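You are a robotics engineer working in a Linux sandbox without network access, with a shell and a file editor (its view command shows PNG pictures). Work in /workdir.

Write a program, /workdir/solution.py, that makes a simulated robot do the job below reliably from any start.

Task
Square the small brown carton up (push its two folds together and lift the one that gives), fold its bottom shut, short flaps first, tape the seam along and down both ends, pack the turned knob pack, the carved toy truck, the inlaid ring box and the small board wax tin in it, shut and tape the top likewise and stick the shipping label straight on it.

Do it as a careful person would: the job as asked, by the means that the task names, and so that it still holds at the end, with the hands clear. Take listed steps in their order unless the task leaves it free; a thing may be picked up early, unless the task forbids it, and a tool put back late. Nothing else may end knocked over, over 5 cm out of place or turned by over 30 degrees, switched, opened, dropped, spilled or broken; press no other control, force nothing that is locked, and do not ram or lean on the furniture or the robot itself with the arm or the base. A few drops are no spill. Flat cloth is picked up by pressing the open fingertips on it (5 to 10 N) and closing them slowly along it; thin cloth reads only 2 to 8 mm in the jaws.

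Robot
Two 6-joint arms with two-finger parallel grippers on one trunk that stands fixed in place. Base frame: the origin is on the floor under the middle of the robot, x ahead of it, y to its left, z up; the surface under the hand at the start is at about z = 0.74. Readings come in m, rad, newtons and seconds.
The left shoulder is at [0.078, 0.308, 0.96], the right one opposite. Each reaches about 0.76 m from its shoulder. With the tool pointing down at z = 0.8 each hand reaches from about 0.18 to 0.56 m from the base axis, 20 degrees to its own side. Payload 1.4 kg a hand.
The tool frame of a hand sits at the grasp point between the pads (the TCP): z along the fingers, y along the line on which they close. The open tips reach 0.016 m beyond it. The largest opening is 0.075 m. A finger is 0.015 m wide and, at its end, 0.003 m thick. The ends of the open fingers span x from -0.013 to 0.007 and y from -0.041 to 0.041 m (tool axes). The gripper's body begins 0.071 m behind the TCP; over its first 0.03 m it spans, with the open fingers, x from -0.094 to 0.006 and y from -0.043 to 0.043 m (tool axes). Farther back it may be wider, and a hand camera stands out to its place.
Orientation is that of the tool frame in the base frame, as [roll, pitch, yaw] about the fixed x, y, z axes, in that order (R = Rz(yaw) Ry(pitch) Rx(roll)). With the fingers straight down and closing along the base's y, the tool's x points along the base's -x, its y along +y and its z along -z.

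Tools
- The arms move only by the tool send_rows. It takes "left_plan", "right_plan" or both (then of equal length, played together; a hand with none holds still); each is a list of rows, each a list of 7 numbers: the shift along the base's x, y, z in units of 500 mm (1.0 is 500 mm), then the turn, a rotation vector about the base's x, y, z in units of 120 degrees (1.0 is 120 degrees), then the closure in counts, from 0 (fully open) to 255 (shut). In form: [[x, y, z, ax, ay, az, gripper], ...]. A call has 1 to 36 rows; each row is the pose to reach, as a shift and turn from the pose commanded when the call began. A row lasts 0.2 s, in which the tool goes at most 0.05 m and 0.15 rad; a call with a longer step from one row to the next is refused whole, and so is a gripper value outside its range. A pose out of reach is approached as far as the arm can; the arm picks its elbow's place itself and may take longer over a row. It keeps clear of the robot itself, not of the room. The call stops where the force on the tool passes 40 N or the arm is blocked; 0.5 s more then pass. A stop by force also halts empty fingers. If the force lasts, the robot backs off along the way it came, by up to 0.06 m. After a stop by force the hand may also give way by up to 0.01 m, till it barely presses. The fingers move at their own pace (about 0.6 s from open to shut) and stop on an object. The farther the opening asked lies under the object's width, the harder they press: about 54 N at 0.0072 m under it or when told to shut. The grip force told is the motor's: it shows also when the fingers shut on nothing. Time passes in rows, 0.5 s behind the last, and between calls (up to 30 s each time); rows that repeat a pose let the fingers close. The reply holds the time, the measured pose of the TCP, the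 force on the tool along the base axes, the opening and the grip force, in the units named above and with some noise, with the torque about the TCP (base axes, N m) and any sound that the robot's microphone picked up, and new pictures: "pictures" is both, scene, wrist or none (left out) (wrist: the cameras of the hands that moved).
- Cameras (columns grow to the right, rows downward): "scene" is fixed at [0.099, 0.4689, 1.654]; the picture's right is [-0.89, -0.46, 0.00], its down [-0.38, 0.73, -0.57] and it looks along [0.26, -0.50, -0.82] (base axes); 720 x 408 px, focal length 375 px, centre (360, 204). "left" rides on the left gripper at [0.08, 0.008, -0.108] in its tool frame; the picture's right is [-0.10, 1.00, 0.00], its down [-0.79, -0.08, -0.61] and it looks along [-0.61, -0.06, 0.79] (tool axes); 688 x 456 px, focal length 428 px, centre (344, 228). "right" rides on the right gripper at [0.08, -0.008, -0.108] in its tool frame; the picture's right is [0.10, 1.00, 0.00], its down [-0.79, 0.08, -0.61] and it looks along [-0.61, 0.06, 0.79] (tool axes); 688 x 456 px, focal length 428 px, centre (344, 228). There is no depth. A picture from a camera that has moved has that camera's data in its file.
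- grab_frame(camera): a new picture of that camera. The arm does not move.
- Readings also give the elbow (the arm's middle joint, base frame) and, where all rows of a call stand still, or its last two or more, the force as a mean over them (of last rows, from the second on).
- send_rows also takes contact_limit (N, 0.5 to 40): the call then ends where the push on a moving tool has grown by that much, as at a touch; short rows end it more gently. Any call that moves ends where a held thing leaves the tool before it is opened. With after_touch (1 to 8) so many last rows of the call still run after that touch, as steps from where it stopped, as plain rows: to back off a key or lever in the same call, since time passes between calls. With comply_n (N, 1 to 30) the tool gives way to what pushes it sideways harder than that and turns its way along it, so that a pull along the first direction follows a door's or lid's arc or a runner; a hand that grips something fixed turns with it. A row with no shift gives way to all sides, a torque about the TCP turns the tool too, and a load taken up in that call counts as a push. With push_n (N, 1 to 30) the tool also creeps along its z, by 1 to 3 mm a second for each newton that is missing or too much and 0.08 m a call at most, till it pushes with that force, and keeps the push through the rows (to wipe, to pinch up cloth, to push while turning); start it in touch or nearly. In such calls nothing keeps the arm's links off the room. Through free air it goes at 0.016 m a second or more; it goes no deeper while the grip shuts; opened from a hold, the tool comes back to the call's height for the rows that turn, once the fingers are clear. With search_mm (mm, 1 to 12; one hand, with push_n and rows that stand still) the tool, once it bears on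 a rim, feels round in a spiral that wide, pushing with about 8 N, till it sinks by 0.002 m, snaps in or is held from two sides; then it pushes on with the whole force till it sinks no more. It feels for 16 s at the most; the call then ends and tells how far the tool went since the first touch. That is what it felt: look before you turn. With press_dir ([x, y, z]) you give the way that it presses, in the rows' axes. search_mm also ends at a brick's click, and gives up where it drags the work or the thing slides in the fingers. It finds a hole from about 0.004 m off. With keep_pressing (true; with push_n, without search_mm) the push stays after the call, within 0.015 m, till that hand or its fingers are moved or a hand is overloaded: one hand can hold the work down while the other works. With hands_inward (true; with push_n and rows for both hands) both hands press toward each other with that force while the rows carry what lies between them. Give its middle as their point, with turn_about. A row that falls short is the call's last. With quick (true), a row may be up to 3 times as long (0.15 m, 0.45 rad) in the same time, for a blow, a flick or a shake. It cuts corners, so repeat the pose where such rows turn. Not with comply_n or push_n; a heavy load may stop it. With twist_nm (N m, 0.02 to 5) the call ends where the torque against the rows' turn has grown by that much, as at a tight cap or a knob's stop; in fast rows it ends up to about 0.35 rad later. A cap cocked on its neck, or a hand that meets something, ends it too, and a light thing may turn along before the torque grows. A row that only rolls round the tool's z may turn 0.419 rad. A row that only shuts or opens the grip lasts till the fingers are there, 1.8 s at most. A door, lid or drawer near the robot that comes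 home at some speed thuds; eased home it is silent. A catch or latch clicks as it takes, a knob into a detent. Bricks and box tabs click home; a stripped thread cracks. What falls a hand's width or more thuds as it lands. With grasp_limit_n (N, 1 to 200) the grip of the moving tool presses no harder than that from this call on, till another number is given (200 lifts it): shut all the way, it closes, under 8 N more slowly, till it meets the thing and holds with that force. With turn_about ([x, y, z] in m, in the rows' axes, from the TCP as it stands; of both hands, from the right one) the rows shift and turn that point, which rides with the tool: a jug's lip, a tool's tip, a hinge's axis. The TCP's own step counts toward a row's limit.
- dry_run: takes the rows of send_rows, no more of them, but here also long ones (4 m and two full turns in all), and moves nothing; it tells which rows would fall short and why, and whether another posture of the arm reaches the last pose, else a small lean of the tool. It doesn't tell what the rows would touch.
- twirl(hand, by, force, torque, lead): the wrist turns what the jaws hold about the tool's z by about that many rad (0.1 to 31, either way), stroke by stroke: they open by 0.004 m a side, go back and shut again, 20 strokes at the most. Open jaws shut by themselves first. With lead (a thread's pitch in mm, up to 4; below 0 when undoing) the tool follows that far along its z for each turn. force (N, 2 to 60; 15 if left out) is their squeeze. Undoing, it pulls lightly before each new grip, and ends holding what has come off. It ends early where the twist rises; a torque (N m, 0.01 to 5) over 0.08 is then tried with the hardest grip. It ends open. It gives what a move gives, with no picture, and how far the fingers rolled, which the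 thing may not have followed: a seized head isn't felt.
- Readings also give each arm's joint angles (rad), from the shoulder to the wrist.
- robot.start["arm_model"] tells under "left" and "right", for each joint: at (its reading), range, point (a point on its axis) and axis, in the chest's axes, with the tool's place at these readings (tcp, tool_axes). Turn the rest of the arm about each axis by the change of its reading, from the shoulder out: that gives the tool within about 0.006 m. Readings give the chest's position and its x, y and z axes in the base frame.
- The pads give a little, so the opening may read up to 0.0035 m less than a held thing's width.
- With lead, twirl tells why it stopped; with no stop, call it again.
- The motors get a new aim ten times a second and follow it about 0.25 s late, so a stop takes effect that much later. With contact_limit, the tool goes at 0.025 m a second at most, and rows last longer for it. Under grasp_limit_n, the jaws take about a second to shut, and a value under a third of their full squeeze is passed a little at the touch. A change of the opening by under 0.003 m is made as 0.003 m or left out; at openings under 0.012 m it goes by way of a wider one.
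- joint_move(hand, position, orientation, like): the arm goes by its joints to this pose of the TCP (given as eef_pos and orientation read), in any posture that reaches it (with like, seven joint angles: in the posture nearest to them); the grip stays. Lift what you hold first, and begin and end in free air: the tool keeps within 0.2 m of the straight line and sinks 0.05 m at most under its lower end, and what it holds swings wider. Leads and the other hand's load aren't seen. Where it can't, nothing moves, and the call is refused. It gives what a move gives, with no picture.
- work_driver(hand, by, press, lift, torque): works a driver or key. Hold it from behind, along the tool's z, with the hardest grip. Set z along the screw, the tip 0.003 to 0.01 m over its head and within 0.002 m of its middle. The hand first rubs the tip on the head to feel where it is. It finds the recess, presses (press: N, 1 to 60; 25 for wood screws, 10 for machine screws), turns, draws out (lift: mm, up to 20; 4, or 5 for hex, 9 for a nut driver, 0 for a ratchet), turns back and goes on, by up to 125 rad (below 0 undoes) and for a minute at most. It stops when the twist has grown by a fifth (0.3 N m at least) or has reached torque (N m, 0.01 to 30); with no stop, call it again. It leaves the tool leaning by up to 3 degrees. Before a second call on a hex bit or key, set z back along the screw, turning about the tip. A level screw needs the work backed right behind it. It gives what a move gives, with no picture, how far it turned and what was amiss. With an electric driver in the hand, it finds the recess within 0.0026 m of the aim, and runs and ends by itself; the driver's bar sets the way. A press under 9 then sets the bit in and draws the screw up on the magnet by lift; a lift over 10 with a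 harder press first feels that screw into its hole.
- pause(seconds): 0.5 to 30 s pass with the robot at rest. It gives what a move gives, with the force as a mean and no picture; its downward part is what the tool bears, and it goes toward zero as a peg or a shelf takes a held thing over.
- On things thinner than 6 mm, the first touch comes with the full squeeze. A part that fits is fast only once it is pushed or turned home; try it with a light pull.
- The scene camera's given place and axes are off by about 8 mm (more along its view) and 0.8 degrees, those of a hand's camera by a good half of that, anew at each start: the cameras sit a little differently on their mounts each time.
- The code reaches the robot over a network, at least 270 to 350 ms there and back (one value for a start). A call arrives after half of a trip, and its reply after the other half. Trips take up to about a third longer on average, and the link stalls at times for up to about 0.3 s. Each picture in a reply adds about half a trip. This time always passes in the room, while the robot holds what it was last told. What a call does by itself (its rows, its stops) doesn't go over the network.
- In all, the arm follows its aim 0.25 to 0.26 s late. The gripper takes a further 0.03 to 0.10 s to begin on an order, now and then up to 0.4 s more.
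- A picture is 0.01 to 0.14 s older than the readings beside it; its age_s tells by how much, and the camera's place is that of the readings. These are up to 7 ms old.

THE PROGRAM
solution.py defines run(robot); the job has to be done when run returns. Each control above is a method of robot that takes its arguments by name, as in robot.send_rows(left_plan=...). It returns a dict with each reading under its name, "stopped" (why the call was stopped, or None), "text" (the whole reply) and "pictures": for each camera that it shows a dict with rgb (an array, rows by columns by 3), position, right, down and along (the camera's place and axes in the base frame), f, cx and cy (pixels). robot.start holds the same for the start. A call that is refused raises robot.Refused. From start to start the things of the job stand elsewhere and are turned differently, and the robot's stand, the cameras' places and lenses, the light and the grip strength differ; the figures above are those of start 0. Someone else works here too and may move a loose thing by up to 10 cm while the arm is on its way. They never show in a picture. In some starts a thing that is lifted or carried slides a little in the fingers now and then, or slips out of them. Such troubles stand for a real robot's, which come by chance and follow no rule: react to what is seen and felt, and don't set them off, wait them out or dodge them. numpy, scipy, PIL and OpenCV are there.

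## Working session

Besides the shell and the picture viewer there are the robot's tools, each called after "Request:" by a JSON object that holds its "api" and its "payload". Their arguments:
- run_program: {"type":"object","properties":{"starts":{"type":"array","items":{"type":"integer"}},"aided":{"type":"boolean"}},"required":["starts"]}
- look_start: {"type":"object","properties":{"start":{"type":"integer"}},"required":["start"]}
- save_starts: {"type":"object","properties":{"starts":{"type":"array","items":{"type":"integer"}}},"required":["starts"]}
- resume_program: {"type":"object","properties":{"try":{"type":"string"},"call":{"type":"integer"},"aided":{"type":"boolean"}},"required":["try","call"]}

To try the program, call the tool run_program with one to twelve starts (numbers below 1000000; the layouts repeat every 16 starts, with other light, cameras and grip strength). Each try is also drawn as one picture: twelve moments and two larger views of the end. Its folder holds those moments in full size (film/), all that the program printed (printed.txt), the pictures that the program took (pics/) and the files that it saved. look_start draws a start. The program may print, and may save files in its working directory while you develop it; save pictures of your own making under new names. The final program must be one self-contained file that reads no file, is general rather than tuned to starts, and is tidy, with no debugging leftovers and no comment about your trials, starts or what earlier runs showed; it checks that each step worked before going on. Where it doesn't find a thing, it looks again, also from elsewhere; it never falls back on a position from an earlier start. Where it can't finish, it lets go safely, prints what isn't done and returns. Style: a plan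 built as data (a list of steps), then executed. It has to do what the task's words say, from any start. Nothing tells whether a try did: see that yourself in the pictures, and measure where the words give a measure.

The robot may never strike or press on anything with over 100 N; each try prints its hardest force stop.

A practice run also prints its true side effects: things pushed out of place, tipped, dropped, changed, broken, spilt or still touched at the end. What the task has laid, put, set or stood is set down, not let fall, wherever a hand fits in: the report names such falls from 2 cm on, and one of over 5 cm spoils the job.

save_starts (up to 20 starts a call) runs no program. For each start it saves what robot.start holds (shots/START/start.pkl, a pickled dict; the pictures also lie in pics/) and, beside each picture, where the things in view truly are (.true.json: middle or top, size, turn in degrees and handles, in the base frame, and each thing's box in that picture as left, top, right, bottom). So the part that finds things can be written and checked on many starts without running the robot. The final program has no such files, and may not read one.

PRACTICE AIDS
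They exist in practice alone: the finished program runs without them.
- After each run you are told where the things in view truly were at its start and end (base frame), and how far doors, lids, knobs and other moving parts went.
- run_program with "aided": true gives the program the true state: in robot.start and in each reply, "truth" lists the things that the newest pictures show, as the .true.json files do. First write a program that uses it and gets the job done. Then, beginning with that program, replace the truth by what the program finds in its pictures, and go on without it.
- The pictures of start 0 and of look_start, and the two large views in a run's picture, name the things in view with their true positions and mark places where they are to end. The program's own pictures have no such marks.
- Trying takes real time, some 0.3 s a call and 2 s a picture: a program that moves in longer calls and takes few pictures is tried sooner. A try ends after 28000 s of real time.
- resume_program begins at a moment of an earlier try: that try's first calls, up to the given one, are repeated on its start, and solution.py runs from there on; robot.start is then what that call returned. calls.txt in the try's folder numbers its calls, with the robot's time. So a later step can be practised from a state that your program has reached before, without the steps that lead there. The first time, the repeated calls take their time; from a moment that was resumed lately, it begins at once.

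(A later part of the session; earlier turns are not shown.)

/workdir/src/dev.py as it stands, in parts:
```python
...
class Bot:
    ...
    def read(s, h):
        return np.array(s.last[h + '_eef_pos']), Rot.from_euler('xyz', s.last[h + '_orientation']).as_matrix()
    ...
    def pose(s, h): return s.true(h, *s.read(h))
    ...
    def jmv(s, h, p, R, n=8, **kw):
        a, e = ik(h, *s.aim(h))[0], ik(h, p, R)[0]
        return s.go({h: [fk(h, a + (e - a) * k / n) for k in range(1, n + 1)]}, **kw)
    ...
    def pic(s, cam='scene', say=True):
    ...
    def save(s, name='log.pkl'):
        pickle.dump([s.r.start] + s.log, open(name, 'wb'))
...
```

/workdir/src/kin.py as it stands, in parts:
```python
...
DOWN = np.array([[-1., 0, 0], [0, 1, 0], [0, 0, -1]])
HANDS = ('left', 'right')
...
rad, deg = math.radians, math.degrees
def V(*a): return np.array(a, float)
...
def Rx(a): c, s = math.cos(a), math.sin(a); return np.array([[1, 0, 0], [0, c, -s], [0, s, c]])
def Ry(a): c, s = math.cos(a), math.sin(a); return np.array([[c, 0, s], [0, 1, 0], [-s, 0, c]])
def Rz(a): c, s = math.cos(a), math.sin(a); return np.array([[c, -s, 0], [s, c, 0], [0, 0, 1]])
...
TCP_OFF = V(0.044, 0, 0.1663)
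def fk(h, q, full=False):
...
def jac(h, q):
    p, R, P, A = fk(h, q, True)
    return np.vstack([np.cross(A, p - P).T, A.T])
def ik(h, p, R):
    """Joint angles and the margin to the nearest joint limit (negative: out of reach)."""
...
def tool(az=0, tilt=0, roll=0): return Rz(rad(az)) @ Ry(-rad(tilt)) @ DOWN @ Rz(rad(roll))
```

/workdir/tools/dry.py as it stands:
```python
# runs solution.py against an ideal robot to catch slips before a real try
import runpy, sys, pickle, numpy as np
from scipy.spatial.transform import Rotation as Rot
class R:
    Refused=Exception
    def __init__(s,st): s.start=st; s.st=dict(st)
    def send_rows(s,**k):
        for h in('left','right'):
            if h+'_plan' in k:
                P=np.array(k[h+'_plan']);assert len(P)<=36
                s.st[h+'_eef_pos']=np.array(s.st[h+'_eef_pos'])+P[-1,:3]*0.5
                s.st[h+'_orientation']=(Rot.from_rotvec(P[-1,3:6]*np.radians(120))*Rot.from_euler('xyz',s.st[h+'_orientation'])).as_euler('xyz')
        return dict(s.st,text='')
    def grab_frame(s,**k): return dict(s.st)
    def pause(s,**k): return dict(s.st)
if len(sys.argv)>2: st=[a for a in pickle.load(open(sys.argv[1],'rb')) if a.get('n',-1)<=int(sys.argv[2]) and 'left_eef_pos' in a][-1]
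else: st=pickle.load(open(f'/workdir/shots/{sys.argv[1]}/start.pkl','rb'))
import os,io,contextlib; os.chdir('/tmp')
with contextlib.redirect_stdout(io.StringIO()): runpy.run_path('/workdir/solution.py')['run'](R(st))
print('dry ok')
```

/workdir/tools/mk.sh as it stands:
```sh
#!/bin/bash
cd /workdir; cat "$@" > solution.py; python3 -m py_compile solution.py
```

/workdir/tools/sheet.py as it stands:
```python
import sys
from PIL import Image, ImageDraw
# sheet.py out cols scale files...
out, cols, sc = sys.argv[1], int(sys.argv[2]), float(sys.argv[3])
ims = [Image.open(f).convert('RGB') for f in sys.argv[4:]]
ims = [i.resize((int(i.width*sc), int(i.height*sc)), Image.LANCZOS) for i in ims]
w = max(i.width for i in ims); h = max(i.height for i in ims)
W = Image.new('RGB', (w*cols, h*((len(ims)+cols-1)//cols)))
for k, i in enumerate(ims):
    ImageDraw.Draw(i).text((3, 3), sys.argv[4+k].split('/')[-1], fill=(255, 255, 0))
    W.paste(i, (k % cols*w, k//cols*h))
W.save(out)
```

Request:
{"api": "run_program", "payload": {"starts": [9], "aided": true}}

```text
start 9: the program ran to its end; ended at 50 s after 24 calls; force stops 0; side effects: gp gun is still touched; picture: runs/007_start9/film.png
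truly, at the start (base frame, m): small brown carton middle [0.464, -0.133, 0.742], turned -95.0 degrees; turned knob pack middle [0.32, 0.332, 0.758], turned -18.0 degrees; small brown carton inside top [0.419, -0.129, 0.818], turned -95.0 degrees; carved toy truck middle [0.323, 0.158, 0.759], turned -51.0 degrees; inlaid ring box middle [0.426, 0.146, 0.759], turned -104.0 degrees; small board wax tin middle [0.573, 0.263, 0.755], turned -50.0 degrees; shipping label middle [0.575, 0.106, 0.815], turned -115.0 degrees; small brown carton left bottom flap middle [0.382, -0.091, 0.748], turned to 0.0 degrees (shut 90.0, open 0.0); small brown carton front bottom flap middle [0.375, -0.125, 0.742], turned to 0.0 degrees (shut 90.0, open 0.0); small brown carton left wall middle [0.467, -0.098, 0.748], turned to 2.0 degrees (shut 90.0, open 0.0); small brown carton back bottom flap middle [0.362, -0.274, 0.751], turned to 0.0 degrees (shut 90.0, open 0.0); small brown carton left top flap middle [0.552, -0.106, 0.748], turned to 0.0 degrees (shut 90.0, open 0.0); small brown carton back wall middle [0.45, -0.283, 0.751], turned to 178.0 degrees (shut 90.0, open 0.0); small brown carton front top flap middle [0.552, -0.141, 0.742], turned to 0.0 degrees (shut 90.0, open 0.0); label feeder middle [0.599, 0.095, 0.777], turned -115.0 degrees; small brown carton back top flap middle [0.538, -0.291, 0.751], turned to 0.0 degrees (shut 90.0, open 0.0)
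truly, at the end (base frame, m): small brown carton middle [0.464, -0.133, 0.742], turned -95.0 degrees; turned knob pack middle [0.32, 0.332, 0.758], turned -18.0 degrees; small brown carton inside top [0.419, -0.129, 0.818], turned -95.0 degrees; carved toy truck middle [0.323, 0.158, 0.759], turned -51.0 degrees; inlaid ring box middle [0.426, 0.146, 0.759], turned -104.0 degrees; small board wax tin middle [0.573, 0.263, 0.755], turned -50.0 degrees; shipping label middle [0.575, 0.106, 0.815], turned -115.0 degrees; red tape gun middle [0.503, -0.15, 0.947], turned -151.0 degrees; small brown carton left wall middle [0.467, -0.098, 0.748], turned to 2.0 degrees (shut 90.0, open 0.0); small brown carton left top flap middle [0.552, -0.106, 0.748], turned to 0.3 degrees (shut 90.0, open 0.0); small brown carton front top flap middle [0.552, -0.141, 0.742], turned to 0.0 degrees (shut 90.0, open 0.0); small brown carton left bottom flap middle [0.382, -0.091, 0.748], turned to 0.0 degrees (shut 90.0, open 0.0); small brown carton front bottom flap middle [0.375, -0.125, 0.742], turned to 0.0 degrees (shut 90.0, open 0.0); small brown carton back wall middle [0.45, -0.283, 0.751], turned to 178.0 degrees (shut 90.0, open 0.0); small brown carton back top flap middle [0.538, -0.291, 0.751], turned to 0.0 degrees (shut 90.0, open 0.0); small brown carton back bottom flap middle [0.362, -0.274, 0.751], turned to 0.0 degrees (shut 90.0, open 0.0)
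truly, parts that move: small brown carton left bottom flap turns from 90 (shut) to 0 (open) degrees: 0 at the start, 0 to 0 on the way, 0 at the end; small brown carton front bottom flap turns from 90 (shut) to 0 (open) degrees: 0 at the start, 0 to 0 on the way, 0 at the end; small brown carton left wall turns from 90 (shut) to 0 (open) degrees: 2 at the start, 2 to 2 on the way, 2 at the end; small brown carton back bottom flap turns from 90 (shut) to 0 (open) degrees: 0 at the start, 0 to 0 on the way, 0 at the end; small brown carton left top flap turns from 90 (shut) to 0 (open) degrees: 0 at the start, 0 to 0.4 on the way, 0.3 at the end; small brown carton back wall turns from 90 (shut) to 0 (open) degrees: 178 at the start, 178 to 178 on the way, 178 at the end; small brown carton front top flap turns from 90 (shut) to 0 (open) degrees: 0 at the start, 0 to 0 on the way, 0 at the end; small brown carton back top flap turns from 90 (shut) to 0 (open) degrees: 0 at the start, 0 to 0 on the way, 0 at the end
#2 r p[396 -530 867] e[0 0 2] r[-1 -0 0] F[-2 2 0] gap 49.0/0
#3 r p[398 -532 772] e[2 -2 7] r[-1 -0 0] F[-1 2 2] gap 49.0/0
#4 r p[396 -529 765] e[3 -1 7] r[-1 -1 0] F[1 0 1] gap 49.0/0
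#5 r p[396 -529 765] e[2 -1 6] r[-1 -0 0] F[-2 2 2] gap 21.8/57
#6 r p[389 -526 896] e[-7 4 -19] r[1 4 -0] F[-1 1 -6] gap 21.8/57
#7 pic rW=2 rb=-0 rt=-0 bW=178 bb=0 bt=0 fb=0 ft=0 |carton [0.464, -0.133, 0.742] -95.0 0 |inside [0.419, -0.129, 0.818] -95.0  |gun [0.47, -0.509, 0.893] -1.0 6
#8 r p[362 -135 966] e[-3 -3 -22] r[-5 5 0] F[2 -3 -5] gap 21.8/57
#9 pic lb=0 fb=0 lW=2 bb=0 bW=178 lt=0 ft=0 bt=0 |carton [0.464, -0.133, 0.742] -95.0 0 |inside [0.419, -0.129, 0.818] -95.0  |gun [0.444, -0.147, 0.938] -4.0 80
#10 r p[361 -135 913] e[-4 -2 -15] r[-5 4 -0] F[-0 -1 -2] gap 21.8/57
#11 r p[366 -134 890] e[1 -1 -8] r[-3 -0 -0] F[0 -0 -1] gap 21.8/57
#12 r p[367 -134 875] e[2 -2 -3] r[-1 -4 0] F[-2 1 2] gap 21.8/57
#13 pic fb=-0 lb=0 lW=2 bb=0 bW=178 lt=0 ft=-0 bt=0 |carton [0.464, -0.133, 0.742] -95.0 0 |inside [0.419, -0.129, 0.818] -95.0  |gun [0.452, -0.144, 0.861] -2.0 83
#14 r p[309 -134 871] e[4 -1 -7] r[-1 -5 0] F[2 -1 -2] gap 21.8/57
#15 r p[250 -134 871] e[5 -1 -7] r[-1 -5 0] F[1 -1 -2] gap 21.8/57
#16 pic fb=0 lb=0 bb=0 lW=2 bW=178 lt=0 ft=0 bt=0 |carton [0.464, -0.133, 0.742] -95.0 0 |gun [0.335, -0.144, 0.86] -2.0 84
#17 r p[228 -133 948] e[-7 -1 -10] r[-2 5 0] F[-1 0 -5] gap 21.8/57
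#18 pic fb=0 lb=0 bb=0 lW=2 bW=178 lt=0 ft=0 bt=0 |carton [0.464, -0.133, 0.742] -95.0 0 |inside [0.419, -0.129, 0.818] -95.0  |gun [0.309, -0.144, 0.922] -3.0 82
#19 r p[303 -131 1012] e[-5 0 -16] r[-3 4 -0] F[-2 1 -4] gap 21.8/57
#20 pic lb=0 fb=0 bb=0 lW=2 bW=178 lt=0 ft=0 bt=0 |carton [0.464, -0.133, 0.742] -95.0 0 |gun [0.367, -0.147, 0.956] -10.0 82
#21 r p[400 -131 1046] e[-3 0 -14] r[-3 3 0] F[-3 1 -4] gap 21.8/57
#22 pic lb=0 fb=0 lW=2 bb=0 lt=0 bW=178 ft=0 bt=0 |carton [0.464, -0.133, 0.742] -95.0 0 |gun [0.437, -0.149, 0.97] -31.0 83
#23 r p[501 -129 1033] e[-3 1 -18] r[-3 2 -0] F[-1 1 -4] gap 21.8/57
#24 pic lW=2 lt=0 ft=0 lb=0 fb=0 bW=178 bt=0 bb=0 |carton [0.464, -0.133, 0.742] -95.0 0 |inside [0.419, -0.129, 0.818] -95.0  |gun [0.503, -0.15, 0.947] -151.0 83
```

```bash
cd /workdir/runs/007_start9/pics; python3 ../../../tools/sheet.py ../../../pics/a.png 3 0.75 $(ls *_right.png *_scene.png | grep -v 000_)
```

```text
(no output)
```

View /workdir/pics/a.png

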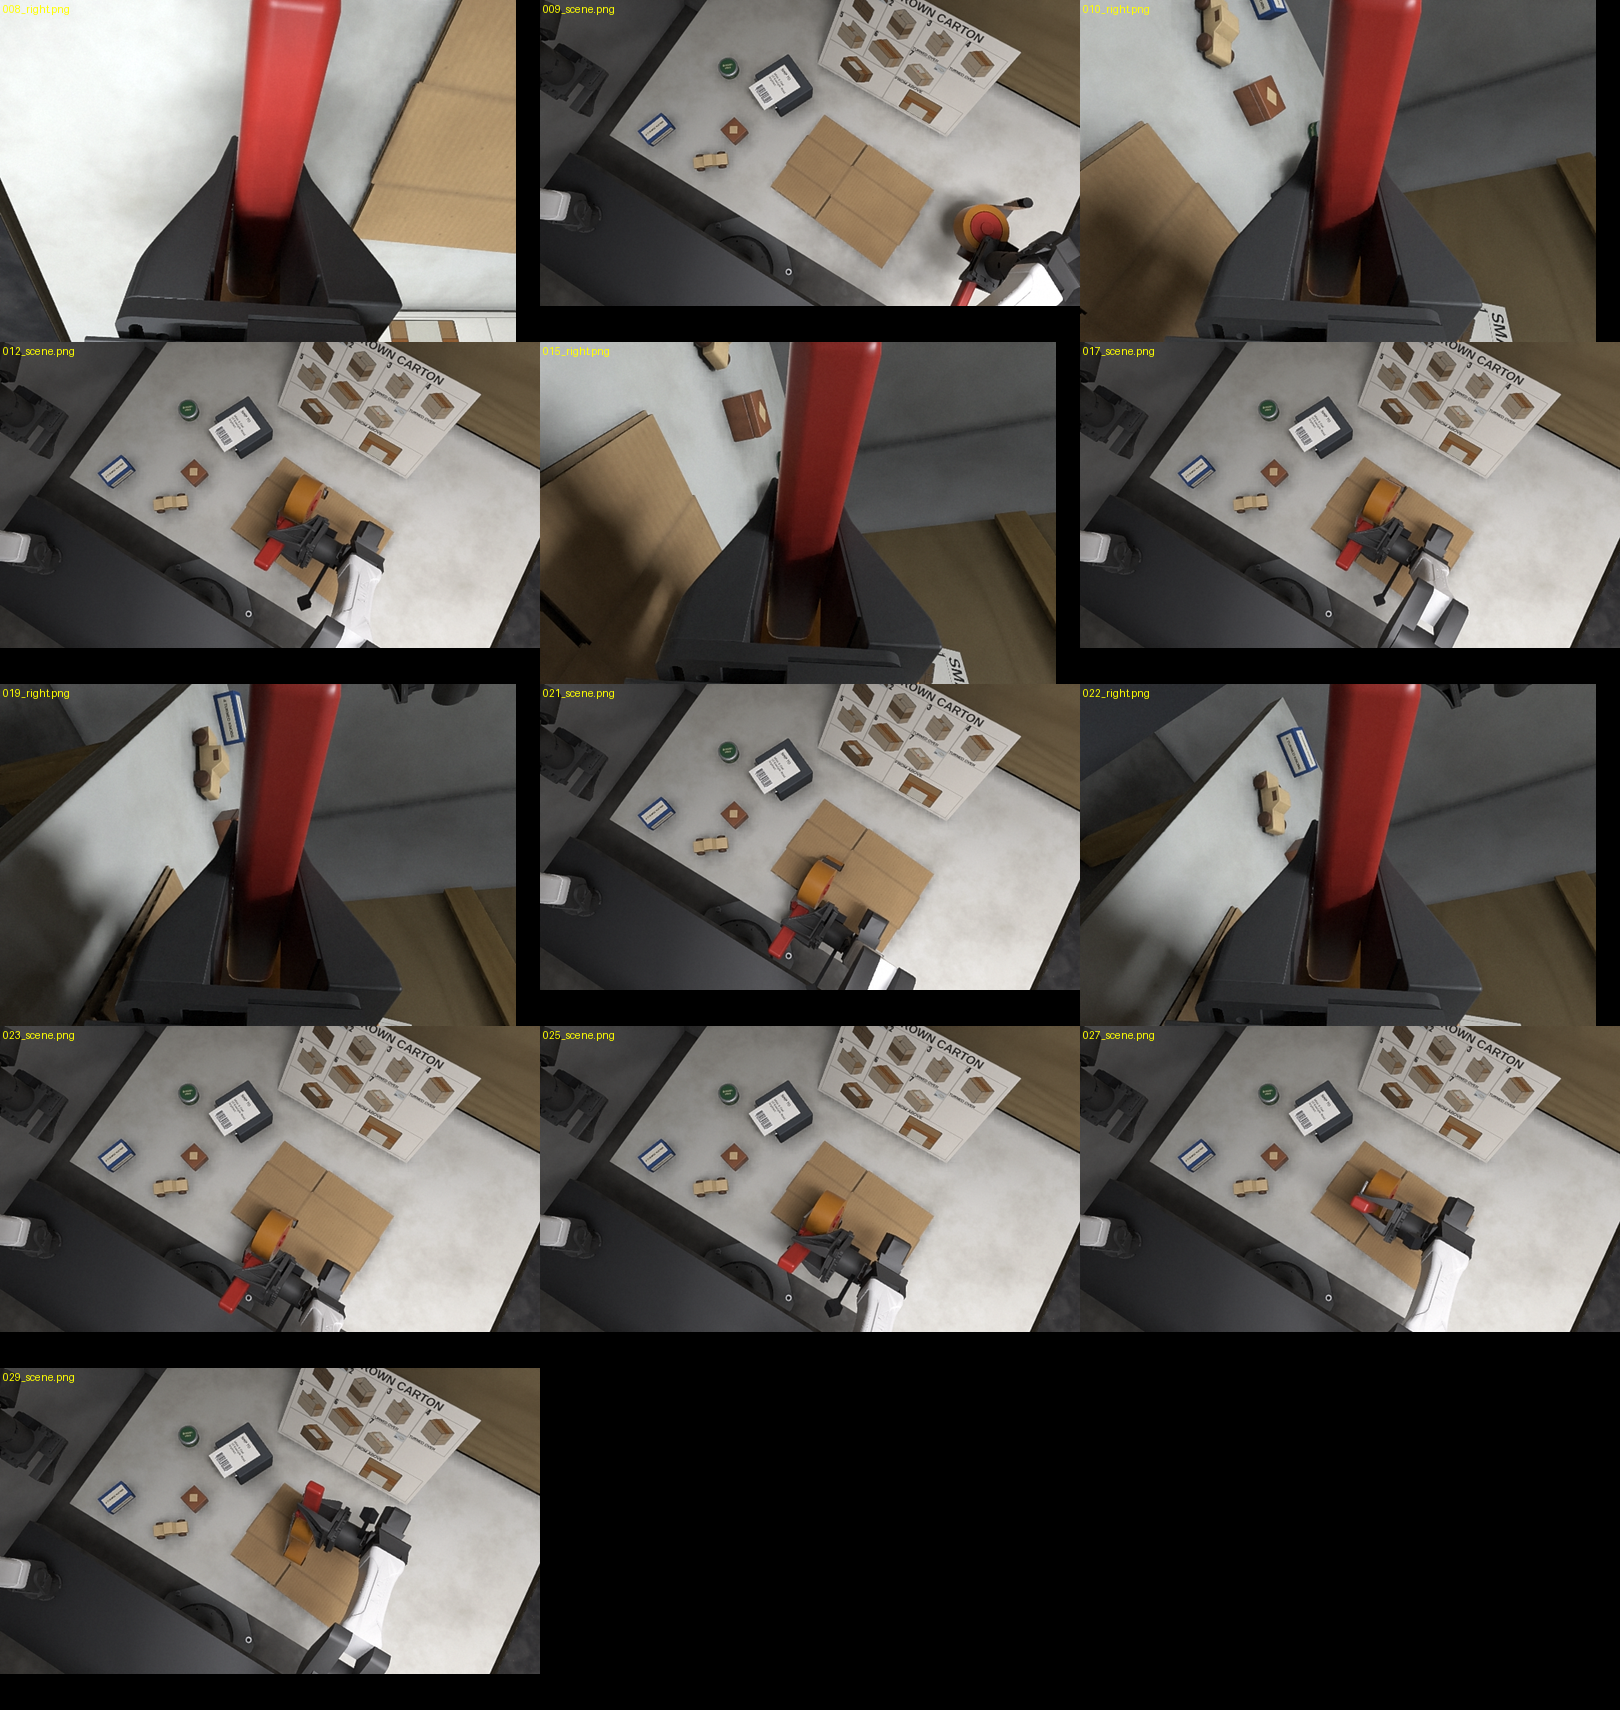

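```bash
cd /workdir; python3 - <<'EOF'
exec(open('tools/common.py').read())
D=[]
for run in ('006_start9','007_start9'):
    L=pickle.load(open(f'runs/{run}/log.pkl','rb'))
    for r in L[1:]:
        for h in HANDS:
            if h+'_mean force' in r:
                q=np.array(r[h+'_joint angles'])[[0,1,3,4,5,6]];qc=ik(h,*r['cmd'][h])[0]
                if q[4]<0.5: continue
                tau=jac(h,q).T@np.r_[r[h+'_mean force'],r[h+'_wrist_torque']]
                D.append(np.r_[q-qc,tau])
                if abs(q-qc).max()>0.005:print(run[:3],r['n'],h[0],np.degrees(q-qc).round(1),tau.round(2))
D=np.array(D)
for j in range(6):
    k=(D[:,j]@D[:,6+j])/(D[:,j]@D[:,j]);print(j,round(k,1),np.std(D[:,6+j]-k*D[:,j]).round(2))
EOF
```

```text
006 8 l [-0.3 -2.3 -0.8  1.8  0.3 -0.6] [-0.12 -2.23 -0.23  0.67 -0.18 -0.03]
006 8 r [-0.4 -0.7 -0.5  0.3  0.4  0.3] [-0.17 -0.38 -0.08  0.17  0.02  0.06]
006 9 l [-0.4 -3.4 -0.8  2.8 -0.2 -0.6] [-0.42 -3.93 -1.12  0.56 -0.23  0.11]
006 9 r [-0.2 -0.9 -0.2  0.   0.4  0.3] [ 0.01 -0.53 -0.24  0.08 -0.01  0.04]
006 11 l [-1.7 -3.8 -0.   2.9 -0.3 -0.5] [-1.86 -4.24 -0.71  0.95 -0.14  0.04]
006 11 r [-1.2 -0.1 -0.8  0.2  1.2 -0.8] [-1.5  -1.95 -1.79 -0.63  0.45 -0.2 ]
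007 5 l [-0.1  0.6  0.3 -0.8  0.2  0. ] [ 0.05  0.03 -0.28 -0.33 -0.07  0.03]
007 5 r [ 0.1 -0.9 -0.   0.2  0.4  0.1] [ 0.04 -0.3   0.39  0.47  0.1   0.08]
007 6 l [-0.1  0.6  0.3 -0.8  0.2  0. ] [ 0.    0.04 -0.28 -0.32 -0.01  0.06]
007 6 r [0.3 2.4 0.9 0.4 0.8 0.4] [0.17 2.6  1.87 0.39 0.11 0.08]
007 8 l [-0.1  0.5  0.3 -0.6  0.2 -0. ] [ 0.05  0.04 -0.24 -0.3  -0.04  0.03]
007 10 l [-0.1  0.5  0.3 -0.6  0.2 -0. ] [ 0.1  -0.01 -0.3  -0.28 -0.07  0.03]
007 11 l [-0.1  0.5  0.3 -0.6  0.2 -0. ] [ 0.07  0.03 -0.28 -0.29 -0.02  0.02]
007 12 l [-0.2  0.5  0.3 -0.6  0.2 -0. ] [ 0.12  0.03 -0.37 -0.35 -0.03  0.02]
007 14 l [-0.2  0.5  0.3 -0.6  0.2 -0. ] [-0.02  0.07 -0.25 -0.29 -0.03  0.03]
007 15 l [-0.2  0.5  0.3 -0.6  0.2 -0. ] [-0.04  0.09 -0.18 -0.27  0.03  0.03]
007 17 l [-0.2  0.4  0.3 -0.6  0.2 -0. ] [ 0.03  0.03 -0.22 -0.24 -0.03  0.01]
007 19 l [-0.2  0.4  0.3 -0.6  0.2 -0. ] [ 0.04 -0.03 -0.31 -0.26 -0.04  0.04]
007 21 l [-0.2  0.4  0.3 -0.6  0.2 -0. ] [ 0.05  0.03 -0.23 -0.28 -0.07  0.05]
007 23 l [-0.2  0.4  0.3 -0.6  0.2 -0. ] [-0.05  0.02 -0.19 -0.17  0.03  0.01]
0 58.7 0.16
1 57.1 0.48
2 49.0 0.49
3 18.1 0.21
4 11.0 0.09
5 4.8 0.05
```

```bash
cd /workdir; cat >> src/kin.py <<'EOF'
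STIFF = V(65, 65, 65, 12, 10, 10)
def lean(h, p, R, *loads):
    """The pose to aim at so that the hand stays at (p, R) while it exerts the forces: (point in the tool frame, force)."""
    q = ik(h, p, R)[0]
    w = sum(np.r_[F, np.cross(R @ a, F)] for a, F in loads)
    return fk(h, q + jac(h, q).T @ w / STIFF)
EOF
cat > src/e5.py <<'EOF'
def make(robot): return Bot(robot, 9, ('/workdir/runs/007_start9/log.pkl', 10))
ROLLER = V(-0.231, -0.034, -0.004)
def gun(x, z, incl, F=0, Fx=0):
    R = Rx(rad(86)) @ DOWN @ Rz(rad(incl))
    p = V(x, 0, z) - R @ ROLLER
    p[1] = -0.3 + (R @ TCP_OFF)[1]
    q = ik('right', p, R)[0]
    w = sum(np.r_[f, np.cross(R @ a, f)] for a, f in [(V(-0.1, 0.015, 0), V(0, 0, 4)), (ROLLER, V(Fx, 0, -F))])
    q = q + jac('right', q).T @ w / STIFF; q[4] = max(q[4], 0.06)
    return fk('right', q)
def main(b):
    def go(*a, **k):
        b.jmv('right', *gun(*a), 8, hold=2, **k); p, R = b.pose('right'); print('   roller', np.round((p + R @ ROLLER) * 1000))
    go(0.55, 0.79, 25); go(0.55, 0.763, 25); go(0.55, 0.763, 25, 5); go(0.55, 0.763, 25, 10); b.pic()
    go(0.50, 0.763, 25, 10); go(0.45, 0.763, 25, 10); b.pic()
    go(0.45, 0.763, 25, 0); go(0.42, 0.83, 25, 0); b.pic()
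    go(0.53, 0.83, 65, 0); go(0.53, 0.765, 65, 0); go(0.53, 0.765, 65, 10); go(0.48, 0.765, 65, 10); go(0.43, 0.765, 65, 10); b.pic()
    go(0.43, 0.765, 65, 0); go(0.40, 0.84, 45, 0); b.pic()
EOF
tools/mk.sh src/kin.py src/dev.py src/e5.py; python3 tools/dry.py runs/007_start9/log.pkl 10 2>&1 | tail -1
```

```text
dry ok
```

Request:
{"api": "resume_program", "payload": {"try": "007_start9", "call": 10}}

```text
start 9: the program ran to its end; ended at 73 s after 20 calls; force stops 0; side effects: gp gun is still touched; picture: runs/008_start9/film.png
truly, at the start (base frame, m): small brown carton middle [0.464, -0.133, 0.742], turned -95.0 degrees; turned knob pack middle [0.32, 0.332, 0.758], turned -18.0 degrees; small brown carton inside top [0.419, -0.129, 0.818], turned -95.0 degrees; carved toy truck middle [0.323, 0.158, 0.759], turned -51.0 degrees; inlaid ring box middle [0.426, 0.146, 0.759], turned -104.0 degrees; small board wax tin middle [0.573, 0.263, 0.755], turned -50.0 degrees; shipping label middle [0.575, 0.106, 0.815], turned -115.0 degrees; small brown carton left bottom flap middle [0.382, -0.091, 0.748], turned to 0.0 degrees (shut 90.0, open 0.0); small brown carton front bottom flap middle [0.375, -0.125, 0.742], turned to 0.0 degrees (shut 90.0, open 0.0); small brown carton left wall middle [0.467, -0.098, 0.748], turned to 2.0 degrees (shut 90.0, open 0.0); small brown carton back bottom flap middle [0.362, -0.274, 0.751], turned to 0.0 degrees (shut 90.0, open 0.0); small brown carton left top flap middle [0.552, -0.106, 0.748], turned to 0.0 degrees (shut 90.0, open 0.0); small brown carton back wall middle [0.45, -0.283, 0.751], turned to 178.0 degrees (shut 90.0, open 0.0); small brown carton front top flap middle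 [0.552, -0.141, 0.742], turned to 0.0 degrees (shut 90.0, open 0.0); label feeder middle [0.599, 0.095, 0.777], turned -115.0 degrees; small brown carton back top flap middle [0.538, -0.291, 0.751], turned to 0.0 degrees (shut 90.0, open 0.0)
truly, at the end (base frame, m): small brown carton middle [0.464, -0.133, 0.742], turned -95.0 degrees; turned knob pack middle [0.32, 0.332, 0.758], turned -18.0 degrees; carved toy truck middle [0.323, 0.158, 0.759], turned -51.0 degrees; inlaid ring box middle [0.426, 0.146, 0.759], turned -104.0 degrees; small board wax tin middle [0.573, 0.263, 0.755], turned -50.0 degrees; shipping label middle [0.575, 0.106, 0.815], turned -115.0 degrees; red tape gun middle [0.333, -0.144, 0.974], turned -5.0 degrees; small brown carton left bottom flap middle [0.382, -0.091, 0.748], turned to 0.0 degrees (shut 90.0, open 0.0); small brown carton front bottom flap middle [0.375, -0.125, 0.742], turned to 0.0 degrees (shut 90.0, open 0.0); small brown carton back bottom flap middle [0.362, -0.274, 0.751], turned to 0.0 degrees (shut 90.0, open 0.0); small brown carton left wall middle [0.467, -0.098, 0.748], turned to 2.0 degrees (shut 90.0, open 0.0); small brown carton back wall middle [0.45, -0.283, 0.751], turned to 178.0 degrees (shut 90.0, open 0.0); small brown carton left top flap middle [0.551, -0.106, 0.748], turned to 0.3 degrees (shut 90.0, open 0.0); small brown carton front top flap middle [0.552, -0.141, 0.742], turned to 0.0 degrees (shut 90.0, open 0.0); small brown carton back top flap middle [0.538, -0.291, 0.751], turned to 0.0 degrees (shut 90.0, open 0.0)
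truly, parts that move: small brown carton left bottom flap turns from 90 (shut) to 0 (open) degrees: 0 at the start, 0 to 0 on the way, 0 at the end; small brown carton front bottom flap turns from 90 (shut) to 0 (open) degrees: 0 at the start, 0 to 0 on the way, 0 at the end; small brown carton left wall turns from 90 (shut) to 0 (open) degrees: 2 at the start, 2 to 2 on the way, 2 at the end; small brown carton back bottom flap turns from 90 (shut) to 0 (open) degrees: 0 at the start, 0 to 0 on the way, 0 at the end; small brown carton left top flap turns from 90 (shut) to 0 (open) degrees: 0 at the start, 0 to 0.4 on the way, 0.3 at the end; small brown carton back wall turns from 90 (shut) to 0 (open) degrees: 178 at the start, 178 to 178 on the way, 178 at the end; small brown carton front top flap turns from 90 (shut) to 0 (open) degrees: 0 at the start, 0 to 0 on the way, 0 at the end; small brown carton back top flap turns from 90 (shut) to 0 (open) degrees: 0 at the start, 0 to 0 on the way, 0 at the end
#11 r p[353 -134 907] e[-8 -1 -19] r[-5 5 -0] F[-2 1 -4] gap 21.8/57
   roller [ 546. -155.  777.]
#12 r p[356 -135 886] e[-5 -2 -13] r[-4 3 0] F[-2 0 -1] gap 21.8/57
   roller [ 555. -153.  765.]
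#13 r p[354 -134 888] e[5 -1 -0] r[-0 -7 0] F[-2 0 1] gap 21.8/57
   roller [ 550. -149.  760.]
#14 r p[354 -134 885] e[18 -2 16] r[4 -18 0] F[2 0 6] gap 21.8/57
   roller [ 547. -150.  755.]
#15 pic 
#16 r p[305 -134 886] e[18 -2 12] r[5 -17 -0] F[2 -1 4] gap 21.8/57
   roller [ 496. -148.  753.]
#17 r p[255 -134 887] e[17 -2 9] r[5 -15 -0] F[2 0 4] gap 21.8/57
   roller [ 444. -149.  752.]
#18 pic 
#19 r p[254 -133 888] e[-6 -0 -6] r[-1 3 0] F[-0 0 -4] gap 21.8/57
   roller [ 451. -147.  762.]
#20 r p[226 -133 952] e[-3 0 -10] r[-2 5 -0] F[2 0 -4] gap 21.8/57
   roller [ 419. -150.  821.]
#21 pic 
#22 r p[461 -130 1050] e[-1 2 -19] r[-3 4 -0] F[-3 2 -4] gap 21.8/57
   roller [ 528. -159.  828.]
#23 r p[463 -131 989] e[-2 1 -14] r[-3 3 0] F[0 -1 -3] gap 21.8/57
   roller [ 533. -159.  768.]
#24 r p[464 -132 981] e[6 -2 27] r[4 -7 -0] F[1 -0 5] gap 21.8/57
   roller [ 528. -155.  757.]
#25 r p[415 -132 979] e[7 -2 21] r[5 -7 0] F[3 -0 4] gap 21.8/57
   roller [ 482. -152.  756.]
#26 r p[363 -132 980] e[5 -3 18] r[5 -6 -0] F[2 -0 4] gap 21.8/57
   roller [ 426. -152.  756.]
#27 pic 
#28 r p[362 -131 983] e[-3 1 -14] r[-1 5 0] F[-0 0 -5] gap 21.8/57
   roller [ 425. -153.  759.]
#29 r p[261 -131 1020] e[-2 1 -13] r[-3 5 0] F[1 0 -4] gap 21.8/57
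   roller [ 398. -156.  832.]
#30 pic
```

```bash
cd /workdir/runs/008_start9/; cat calls.txt | sed -n '1p;11p;30p'; cd pics; cat > ../../../tools/crop.py <<'EOF'
import sys
from PIL import Image, ImageDraw
# crop.py cols scale x0 y0 x1 y1 files...
cols, sc = int(sys.argv[1]), float(sys.argv[2]); box = tuple(map(int, sys.argv[3:7])); fs = sys.argv[7:]
ims = [Image.open(f).convert('RGB').crop(box) for f in fs]
ims = [i.resize((int(i.width*sc), int(i.height*sc)), Image.LANCZOS) for i in ims]
w, h = ims[0].size
W = Image.new('RGB', (w*cols, h*((len(ims)+cols-1)//cols)))
for k, i in enumerate(ims):
    ImageDraw.Draw(i).text((3, 3), fs[k].split('/')[-1], fill=(255, 0, 255))
    W.paste(i, (k % cols*w, k//cols*h))
W.save('/workdir/pics/a.png')
EOF
python3 ../../../tools/crop.py 3 1.7 280 130 550 380 $(ls *_scene.png | tail -5)
```

```text
1 2.3 s send_rows
11 29.4 s send_rows
30 72.3 s grab_frame
```

View /workdir/pics/a.png

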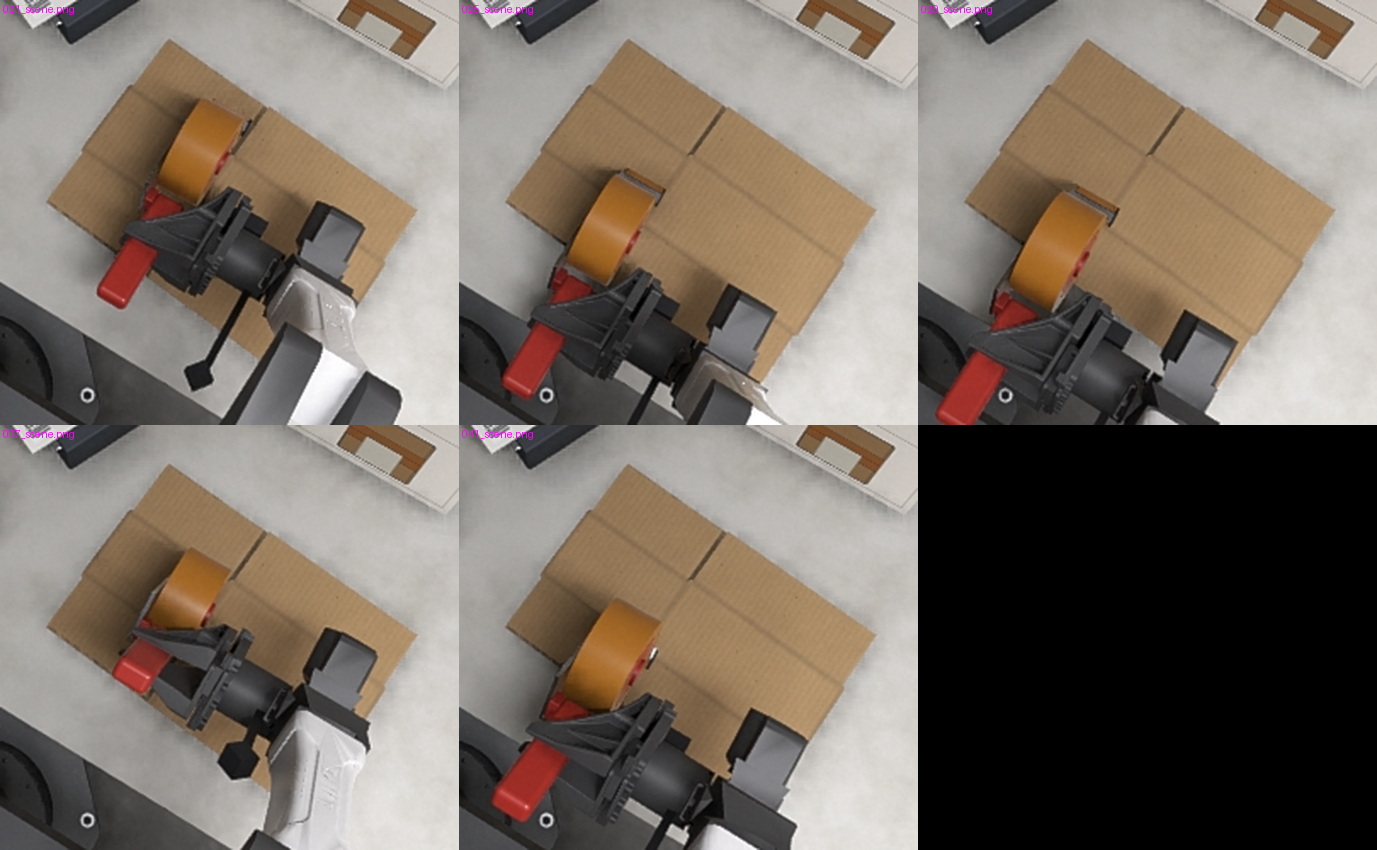

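```bash
cd /workdir; python3 - <<'EOF'
s=open('src/e5.py').read()
s=s[:s.index("    go(0.55, 0.79")]+"""    go(0.515, 0.80, 30); go(0.515, 0.763, 30, 8); go(0.47, 0.763, 30, 8); go(0.42, 0.763, 30, 8); go(0.39, 0.763, 30, 8)
    go(0.39, 0.763, 30, 0); go(0.39, 0.85, 30, 0); b.pic()
    b.jmv('right', V(0.3, -0.4, 0.95), tool(-20, 0), 16); b.pic()
"""
s=s.replace("q[4] = max(q[4], 0.06)","q[4] = max(q[4], 0.06); q[0] += 0.052 / (x - 0.06) + 0.005; x0 = x")
s=s.replace("p = V(x, 0, z)","p = V(x + 0.02, 0, z)")
open('src/e5.py','w').write(s)
EOF
tools/mk.sh src/kin.py src/dev.py src/e5.py; python3 tools/dry.py runs/007_start9/log.pkl 10 2>&1 | tail -1
```

```text
dry ok
```

Request:
{"api": "resume_program", "payload": {"try": "007_start9", "call": 10}}

```text
start 9: the program ran to its end; ended at 51 s after 10 calls; force stops 0; side effects: gp gun is still touched; picture: runs/009_start9/film.png
truly, at the start (base frame, m): small brown carton middle [0.464, -0.133, 0.742], turned -95.0 degrees; turned knob pack middle [0.32, 0.332, 0.758], turned -18.0 degrees; small brown carton inside top [0.419, -0.129, 0.818], turned -95.0 degrees; carved toy truck middle [0.323, 0.158, 0.759], turned -51.0 degrees; inlaid ring box middle [0.426, 0.146, 0.759], turned -104.0 degrees; small board wax tin middle [0.573, 0.263, 0.755], turned -50.0 degrees; shipping label middle [0.575, 0.106, 0.815], turned -115.0 degrees; small brown carton left bottom flap middle [0.382, -0.091, 0.748], turned to 0.0 degrees (shut 90.0, open 0.0); small brown carton front bottom flap middle [0.375, -0.125, 0.742], turned to 0.0 degrees (shut 90.0, open 0.0); small brown carton left wall middle [0.467, -0.098, 0.748], turned to 2.0 degrees (shut 90.0, open 0.0); small brown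 carton back bottom flap middle [0.362, -0.274, 0.751], turned to 0.0 degrees (shut 90.0, open 0.0); small brown carton left top flap middle [0.552, -0.106, 0.748], turned to 0.0 degrees (shut 90.0, open 0.0); small brown carton back wall middle [0.45, -0.283, 0.751], turned to 178.0 degrees (shut 90.0, open 0.0); small brown carton front top flap middle [0.552, -0.141, 0.742], turned to 0.0 degrees (shut 90.0, open 0.0); label feeder middle [0.599, 0.095, 0.777], turned -115.0 degrees; small brown carton back top flap middle [0.538, -0.291, 0.751], turned to 0.0 degrees (shut 90.0, open 0.0)
truly, at the end (base frame, m): turned knob pack middle [0.32, 0.332, 0.758], turned -18.0 degrees; small brown carton inside top [0.419, -0.129, 0.819], turned -95.0 degrees; carved toy truck middle [0.323, 0.158, 0.759], turned -51.0 degrees; inlaid ring box middle [0.426, 0.146, 0.759], turned -104.0 degrees; small board wax tin middle [0.573, 0.263, 0.755], turned -50.0 degrees; shipping label middle [0.575, 0.106, 0.815], turned -115.0 degrees; red tape gun middle [0.375, -0.407, 0.947], turned -21.0 degrees; small brown carton back bottom flap middle [0.362, -0.274, 0.751], turned to 0.0 degrees (shut 90.0, open 0.0); small brown carton back wall middle [0.45, -0.283, 0.751], turned to 178.0 degrees (shut 90.0, open 0.0); small brown carton back top flap middle [0.538, -0.291, 0.751], turned to 0.0 degrees (shut 90.0, open 0.0); small brown carton front bottom flap middle [0.375, -0.125, 0.742], turned to -0.0 degrees (shut 90.0, open 0.0); small brown carton left bottom flap middle [0.382, -0.091, 0.748], turned to 0.4 degrees (shut 90.0, open 0.0); small brown carton left wall middle [0.467, -0.098, 0.748], turned to 2.0 degrees (shut 90.0, open 0.0); small brown carton front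 top flap middle [0.552, -0.141, 0.742], turned to 0.0 degrees (shut 90.0, open 0.0); small brown carton left top flap middle [0.552, -0.106, 0.748], turned to 0.0 degrees (shut 90.0, open 0.0)
truly, parts that move: small brown carton left bottom flap turns from 90 (shut) to 0 (open) degrees: 0 at the start, 0 to 0.4 on the way, 0.4 at the end; small brown carton front bottom flap turns from 90 (shut) to 0 (open) degrees: 0 at the start, 0 to 0 on the way, -0 at the end; small brown carton left wall turns from 90 (shut) to 0 (open) degrees: 2 at the start, 2 to 2 on the way, 2 at the end; small brown carton back bottom flap turns from 90 (shut) to 0 (open) degrees: 0 at the start, 0 to 0 on the way, 0 at the end; small brown carton left top flap turns from 90 (shut) to 0 (open) degrees: 0 at the start, 0 to 0 on the way, 0 at the end; small brown carton back wall turns from 90 (shut) to 0 (open) degrees: 178 at the start, 178 to 178 on the way, 178 at the end; small brown carton front top flap turns from 90 (shut) to 0 (open) degrees: 0 at the start, 0 to 0 on the way, 0 at the end; small brown carton back top flap turns from 90 (shut) to 0 (open) degrees: 0 at the start, 0 to 0 on the way, 0 at the end
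#11 r p[332 -100 930] e[-2 -1 -23] r[-5 5 -0] F[2 -0 -6] gap 21.8/57
   roller [ 515. -103.  784.]
#12 r p[330 -101 906] e[12 -2 13] r[4 -11 0] F[-0 -0 4] gap 21.8/58
   roller [509. -97. 756.]
#13 r p[283 -103 901] e[12 -1 6] r[5 -12 0] F[1 -0 3] gap 21.8/57
   roller [465. -95. 755.]
#14 r p[229 -106 903] e[10 -0 4] r[5 -11 0] F[0 -0 3] gap 21.8/57
   roller [409. -95. 754.]
#15 r p[197 -109 904] e[10 -0 5] r[5 -10 0] F[0 0 2] gap 21.8/57
   roller [375. -96. 754.]
#16 r p[198 -108 904] e[-3 -1 -6] r[-2 3 -0] F[-0 -0 -3] gap 21.8/57
   roller [382. -95. 760.]
#17 r p[194 -109 987] e[-7 -2 -12] r[-3 4 0] F[0 0 -5] gap 21.8/57
   roller [376. -97. 841.]
#18 pic 
#19 r p[292 -395 944] e[-8 5 -6] r[1 3 -0] F[-3 2 -5] gap 21.8/57
#20 pic
```

```bash
cd /workdir/runs/009_start9/pics;  python3 ../../../tools/crop.py 3 1.7 280 130 550 380 $(ls *_scene.png | tail -2)
```

```text
(no output)
```

View /workdir/pics/a.png

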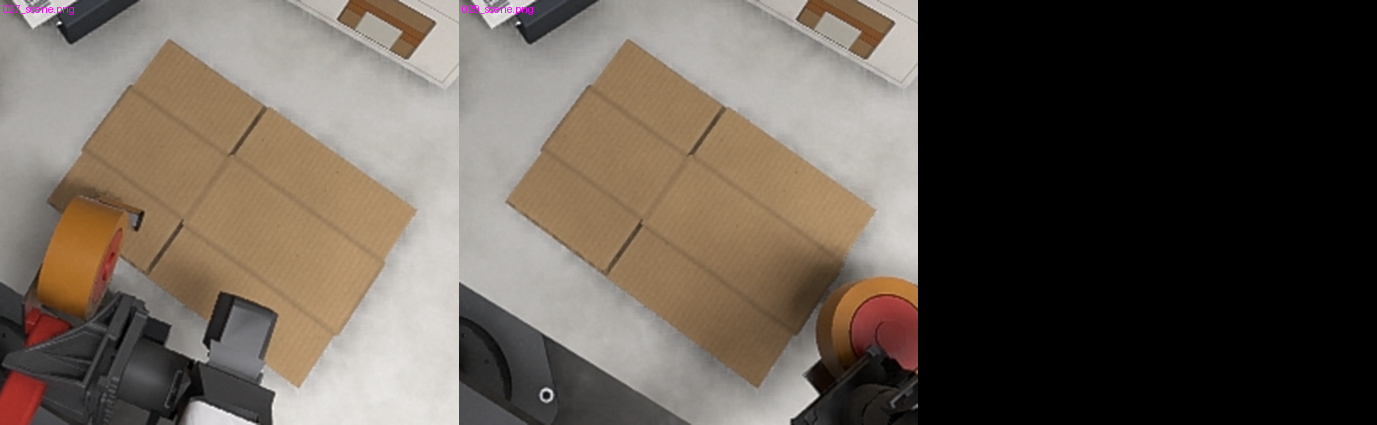

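```bash
cd /workdir; cat > src/e3.py <<'EOF'
def make(robot): return Bot(robot, 9)
TIP = V(-0.003, 0, 0.016)
def main(b):
    C = Rz(rad(-95.2)); O = V(0.464, -0.133, 0.74)
    W = lambda x, y, z: O + C @ V(x, y, z)
    def hand(tilt, fwd): return C @ Ry(rad(tilt)) @ Rx(rad(fwd)) @ Rz(rad(90)) @ DOWN
    def tip(h, x, z, tilt, F=(0, 0)):
        R = hand(tilt, 12 if h == 'left' else 0); return (*lean(h, W(x, 0, z) - R @ TIP, R, (TIP, C @ V(F[0], 0, F[1]))), 255)
    def both(l, r, **k):
        b.go({'left': [tip('left', *l)], 'right': [tip('right', *r)]}, say=False, **k); say()
    def say():
        o = f'#{b.n}'
        for h in HANDS:
            p, R = b.pose(h); o += f" {h[0]} {np.round(C.T @ (p + R @ TIP - O) * 1000)} F {np.round(C.T @ b.last[h + '_wrist_force'])}"
        print(o)
    both((-0.13, 0.10, -10), (0.275, 0.12, 5))
    both((-0.125, 0.01, -10), (0.275, 0.01, 5), step=0.02)
    both((-0.125, 0.0, -10, (0, -3)), (0.275, 0.0, 5, (0, -2)), step=0.01, hold=1)
    both((-0.113, 0.0, -10, (4, -3)), (0.263, 0.0, 5, (-4, -2)), step=0.01, hold=1)
    both((-0.113, 0.0, -10, (10, -3)), (0.263, 0.0, 5, (-10, 0)), step=0.01, hold=2)
    b.pic()
    for a0, a1 in [(2, 10), (10, 25), (25, 50)]:
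        way = []
        for a in np.linspace(a0, a1, 6)[1:]:
            r = rad(a); f = 10 if a < 15 else 6 if a < 30 else 3
            way.append(tip('right', 0.113 + 0.148 * math.cos(r), 0.148 * math.sin(r) - 0.004, min(5 + a, 40), (-f, 2)))
        b.go({'right': way}, step=0.01, hold=1, say=False); say()
        b.pic()
EOF
tools/mk.sh src/kin.py src/dev.py src/e3.py; python3 tools/dry.py 9 2>&1 | tail -1
```

```text
dry ok
```

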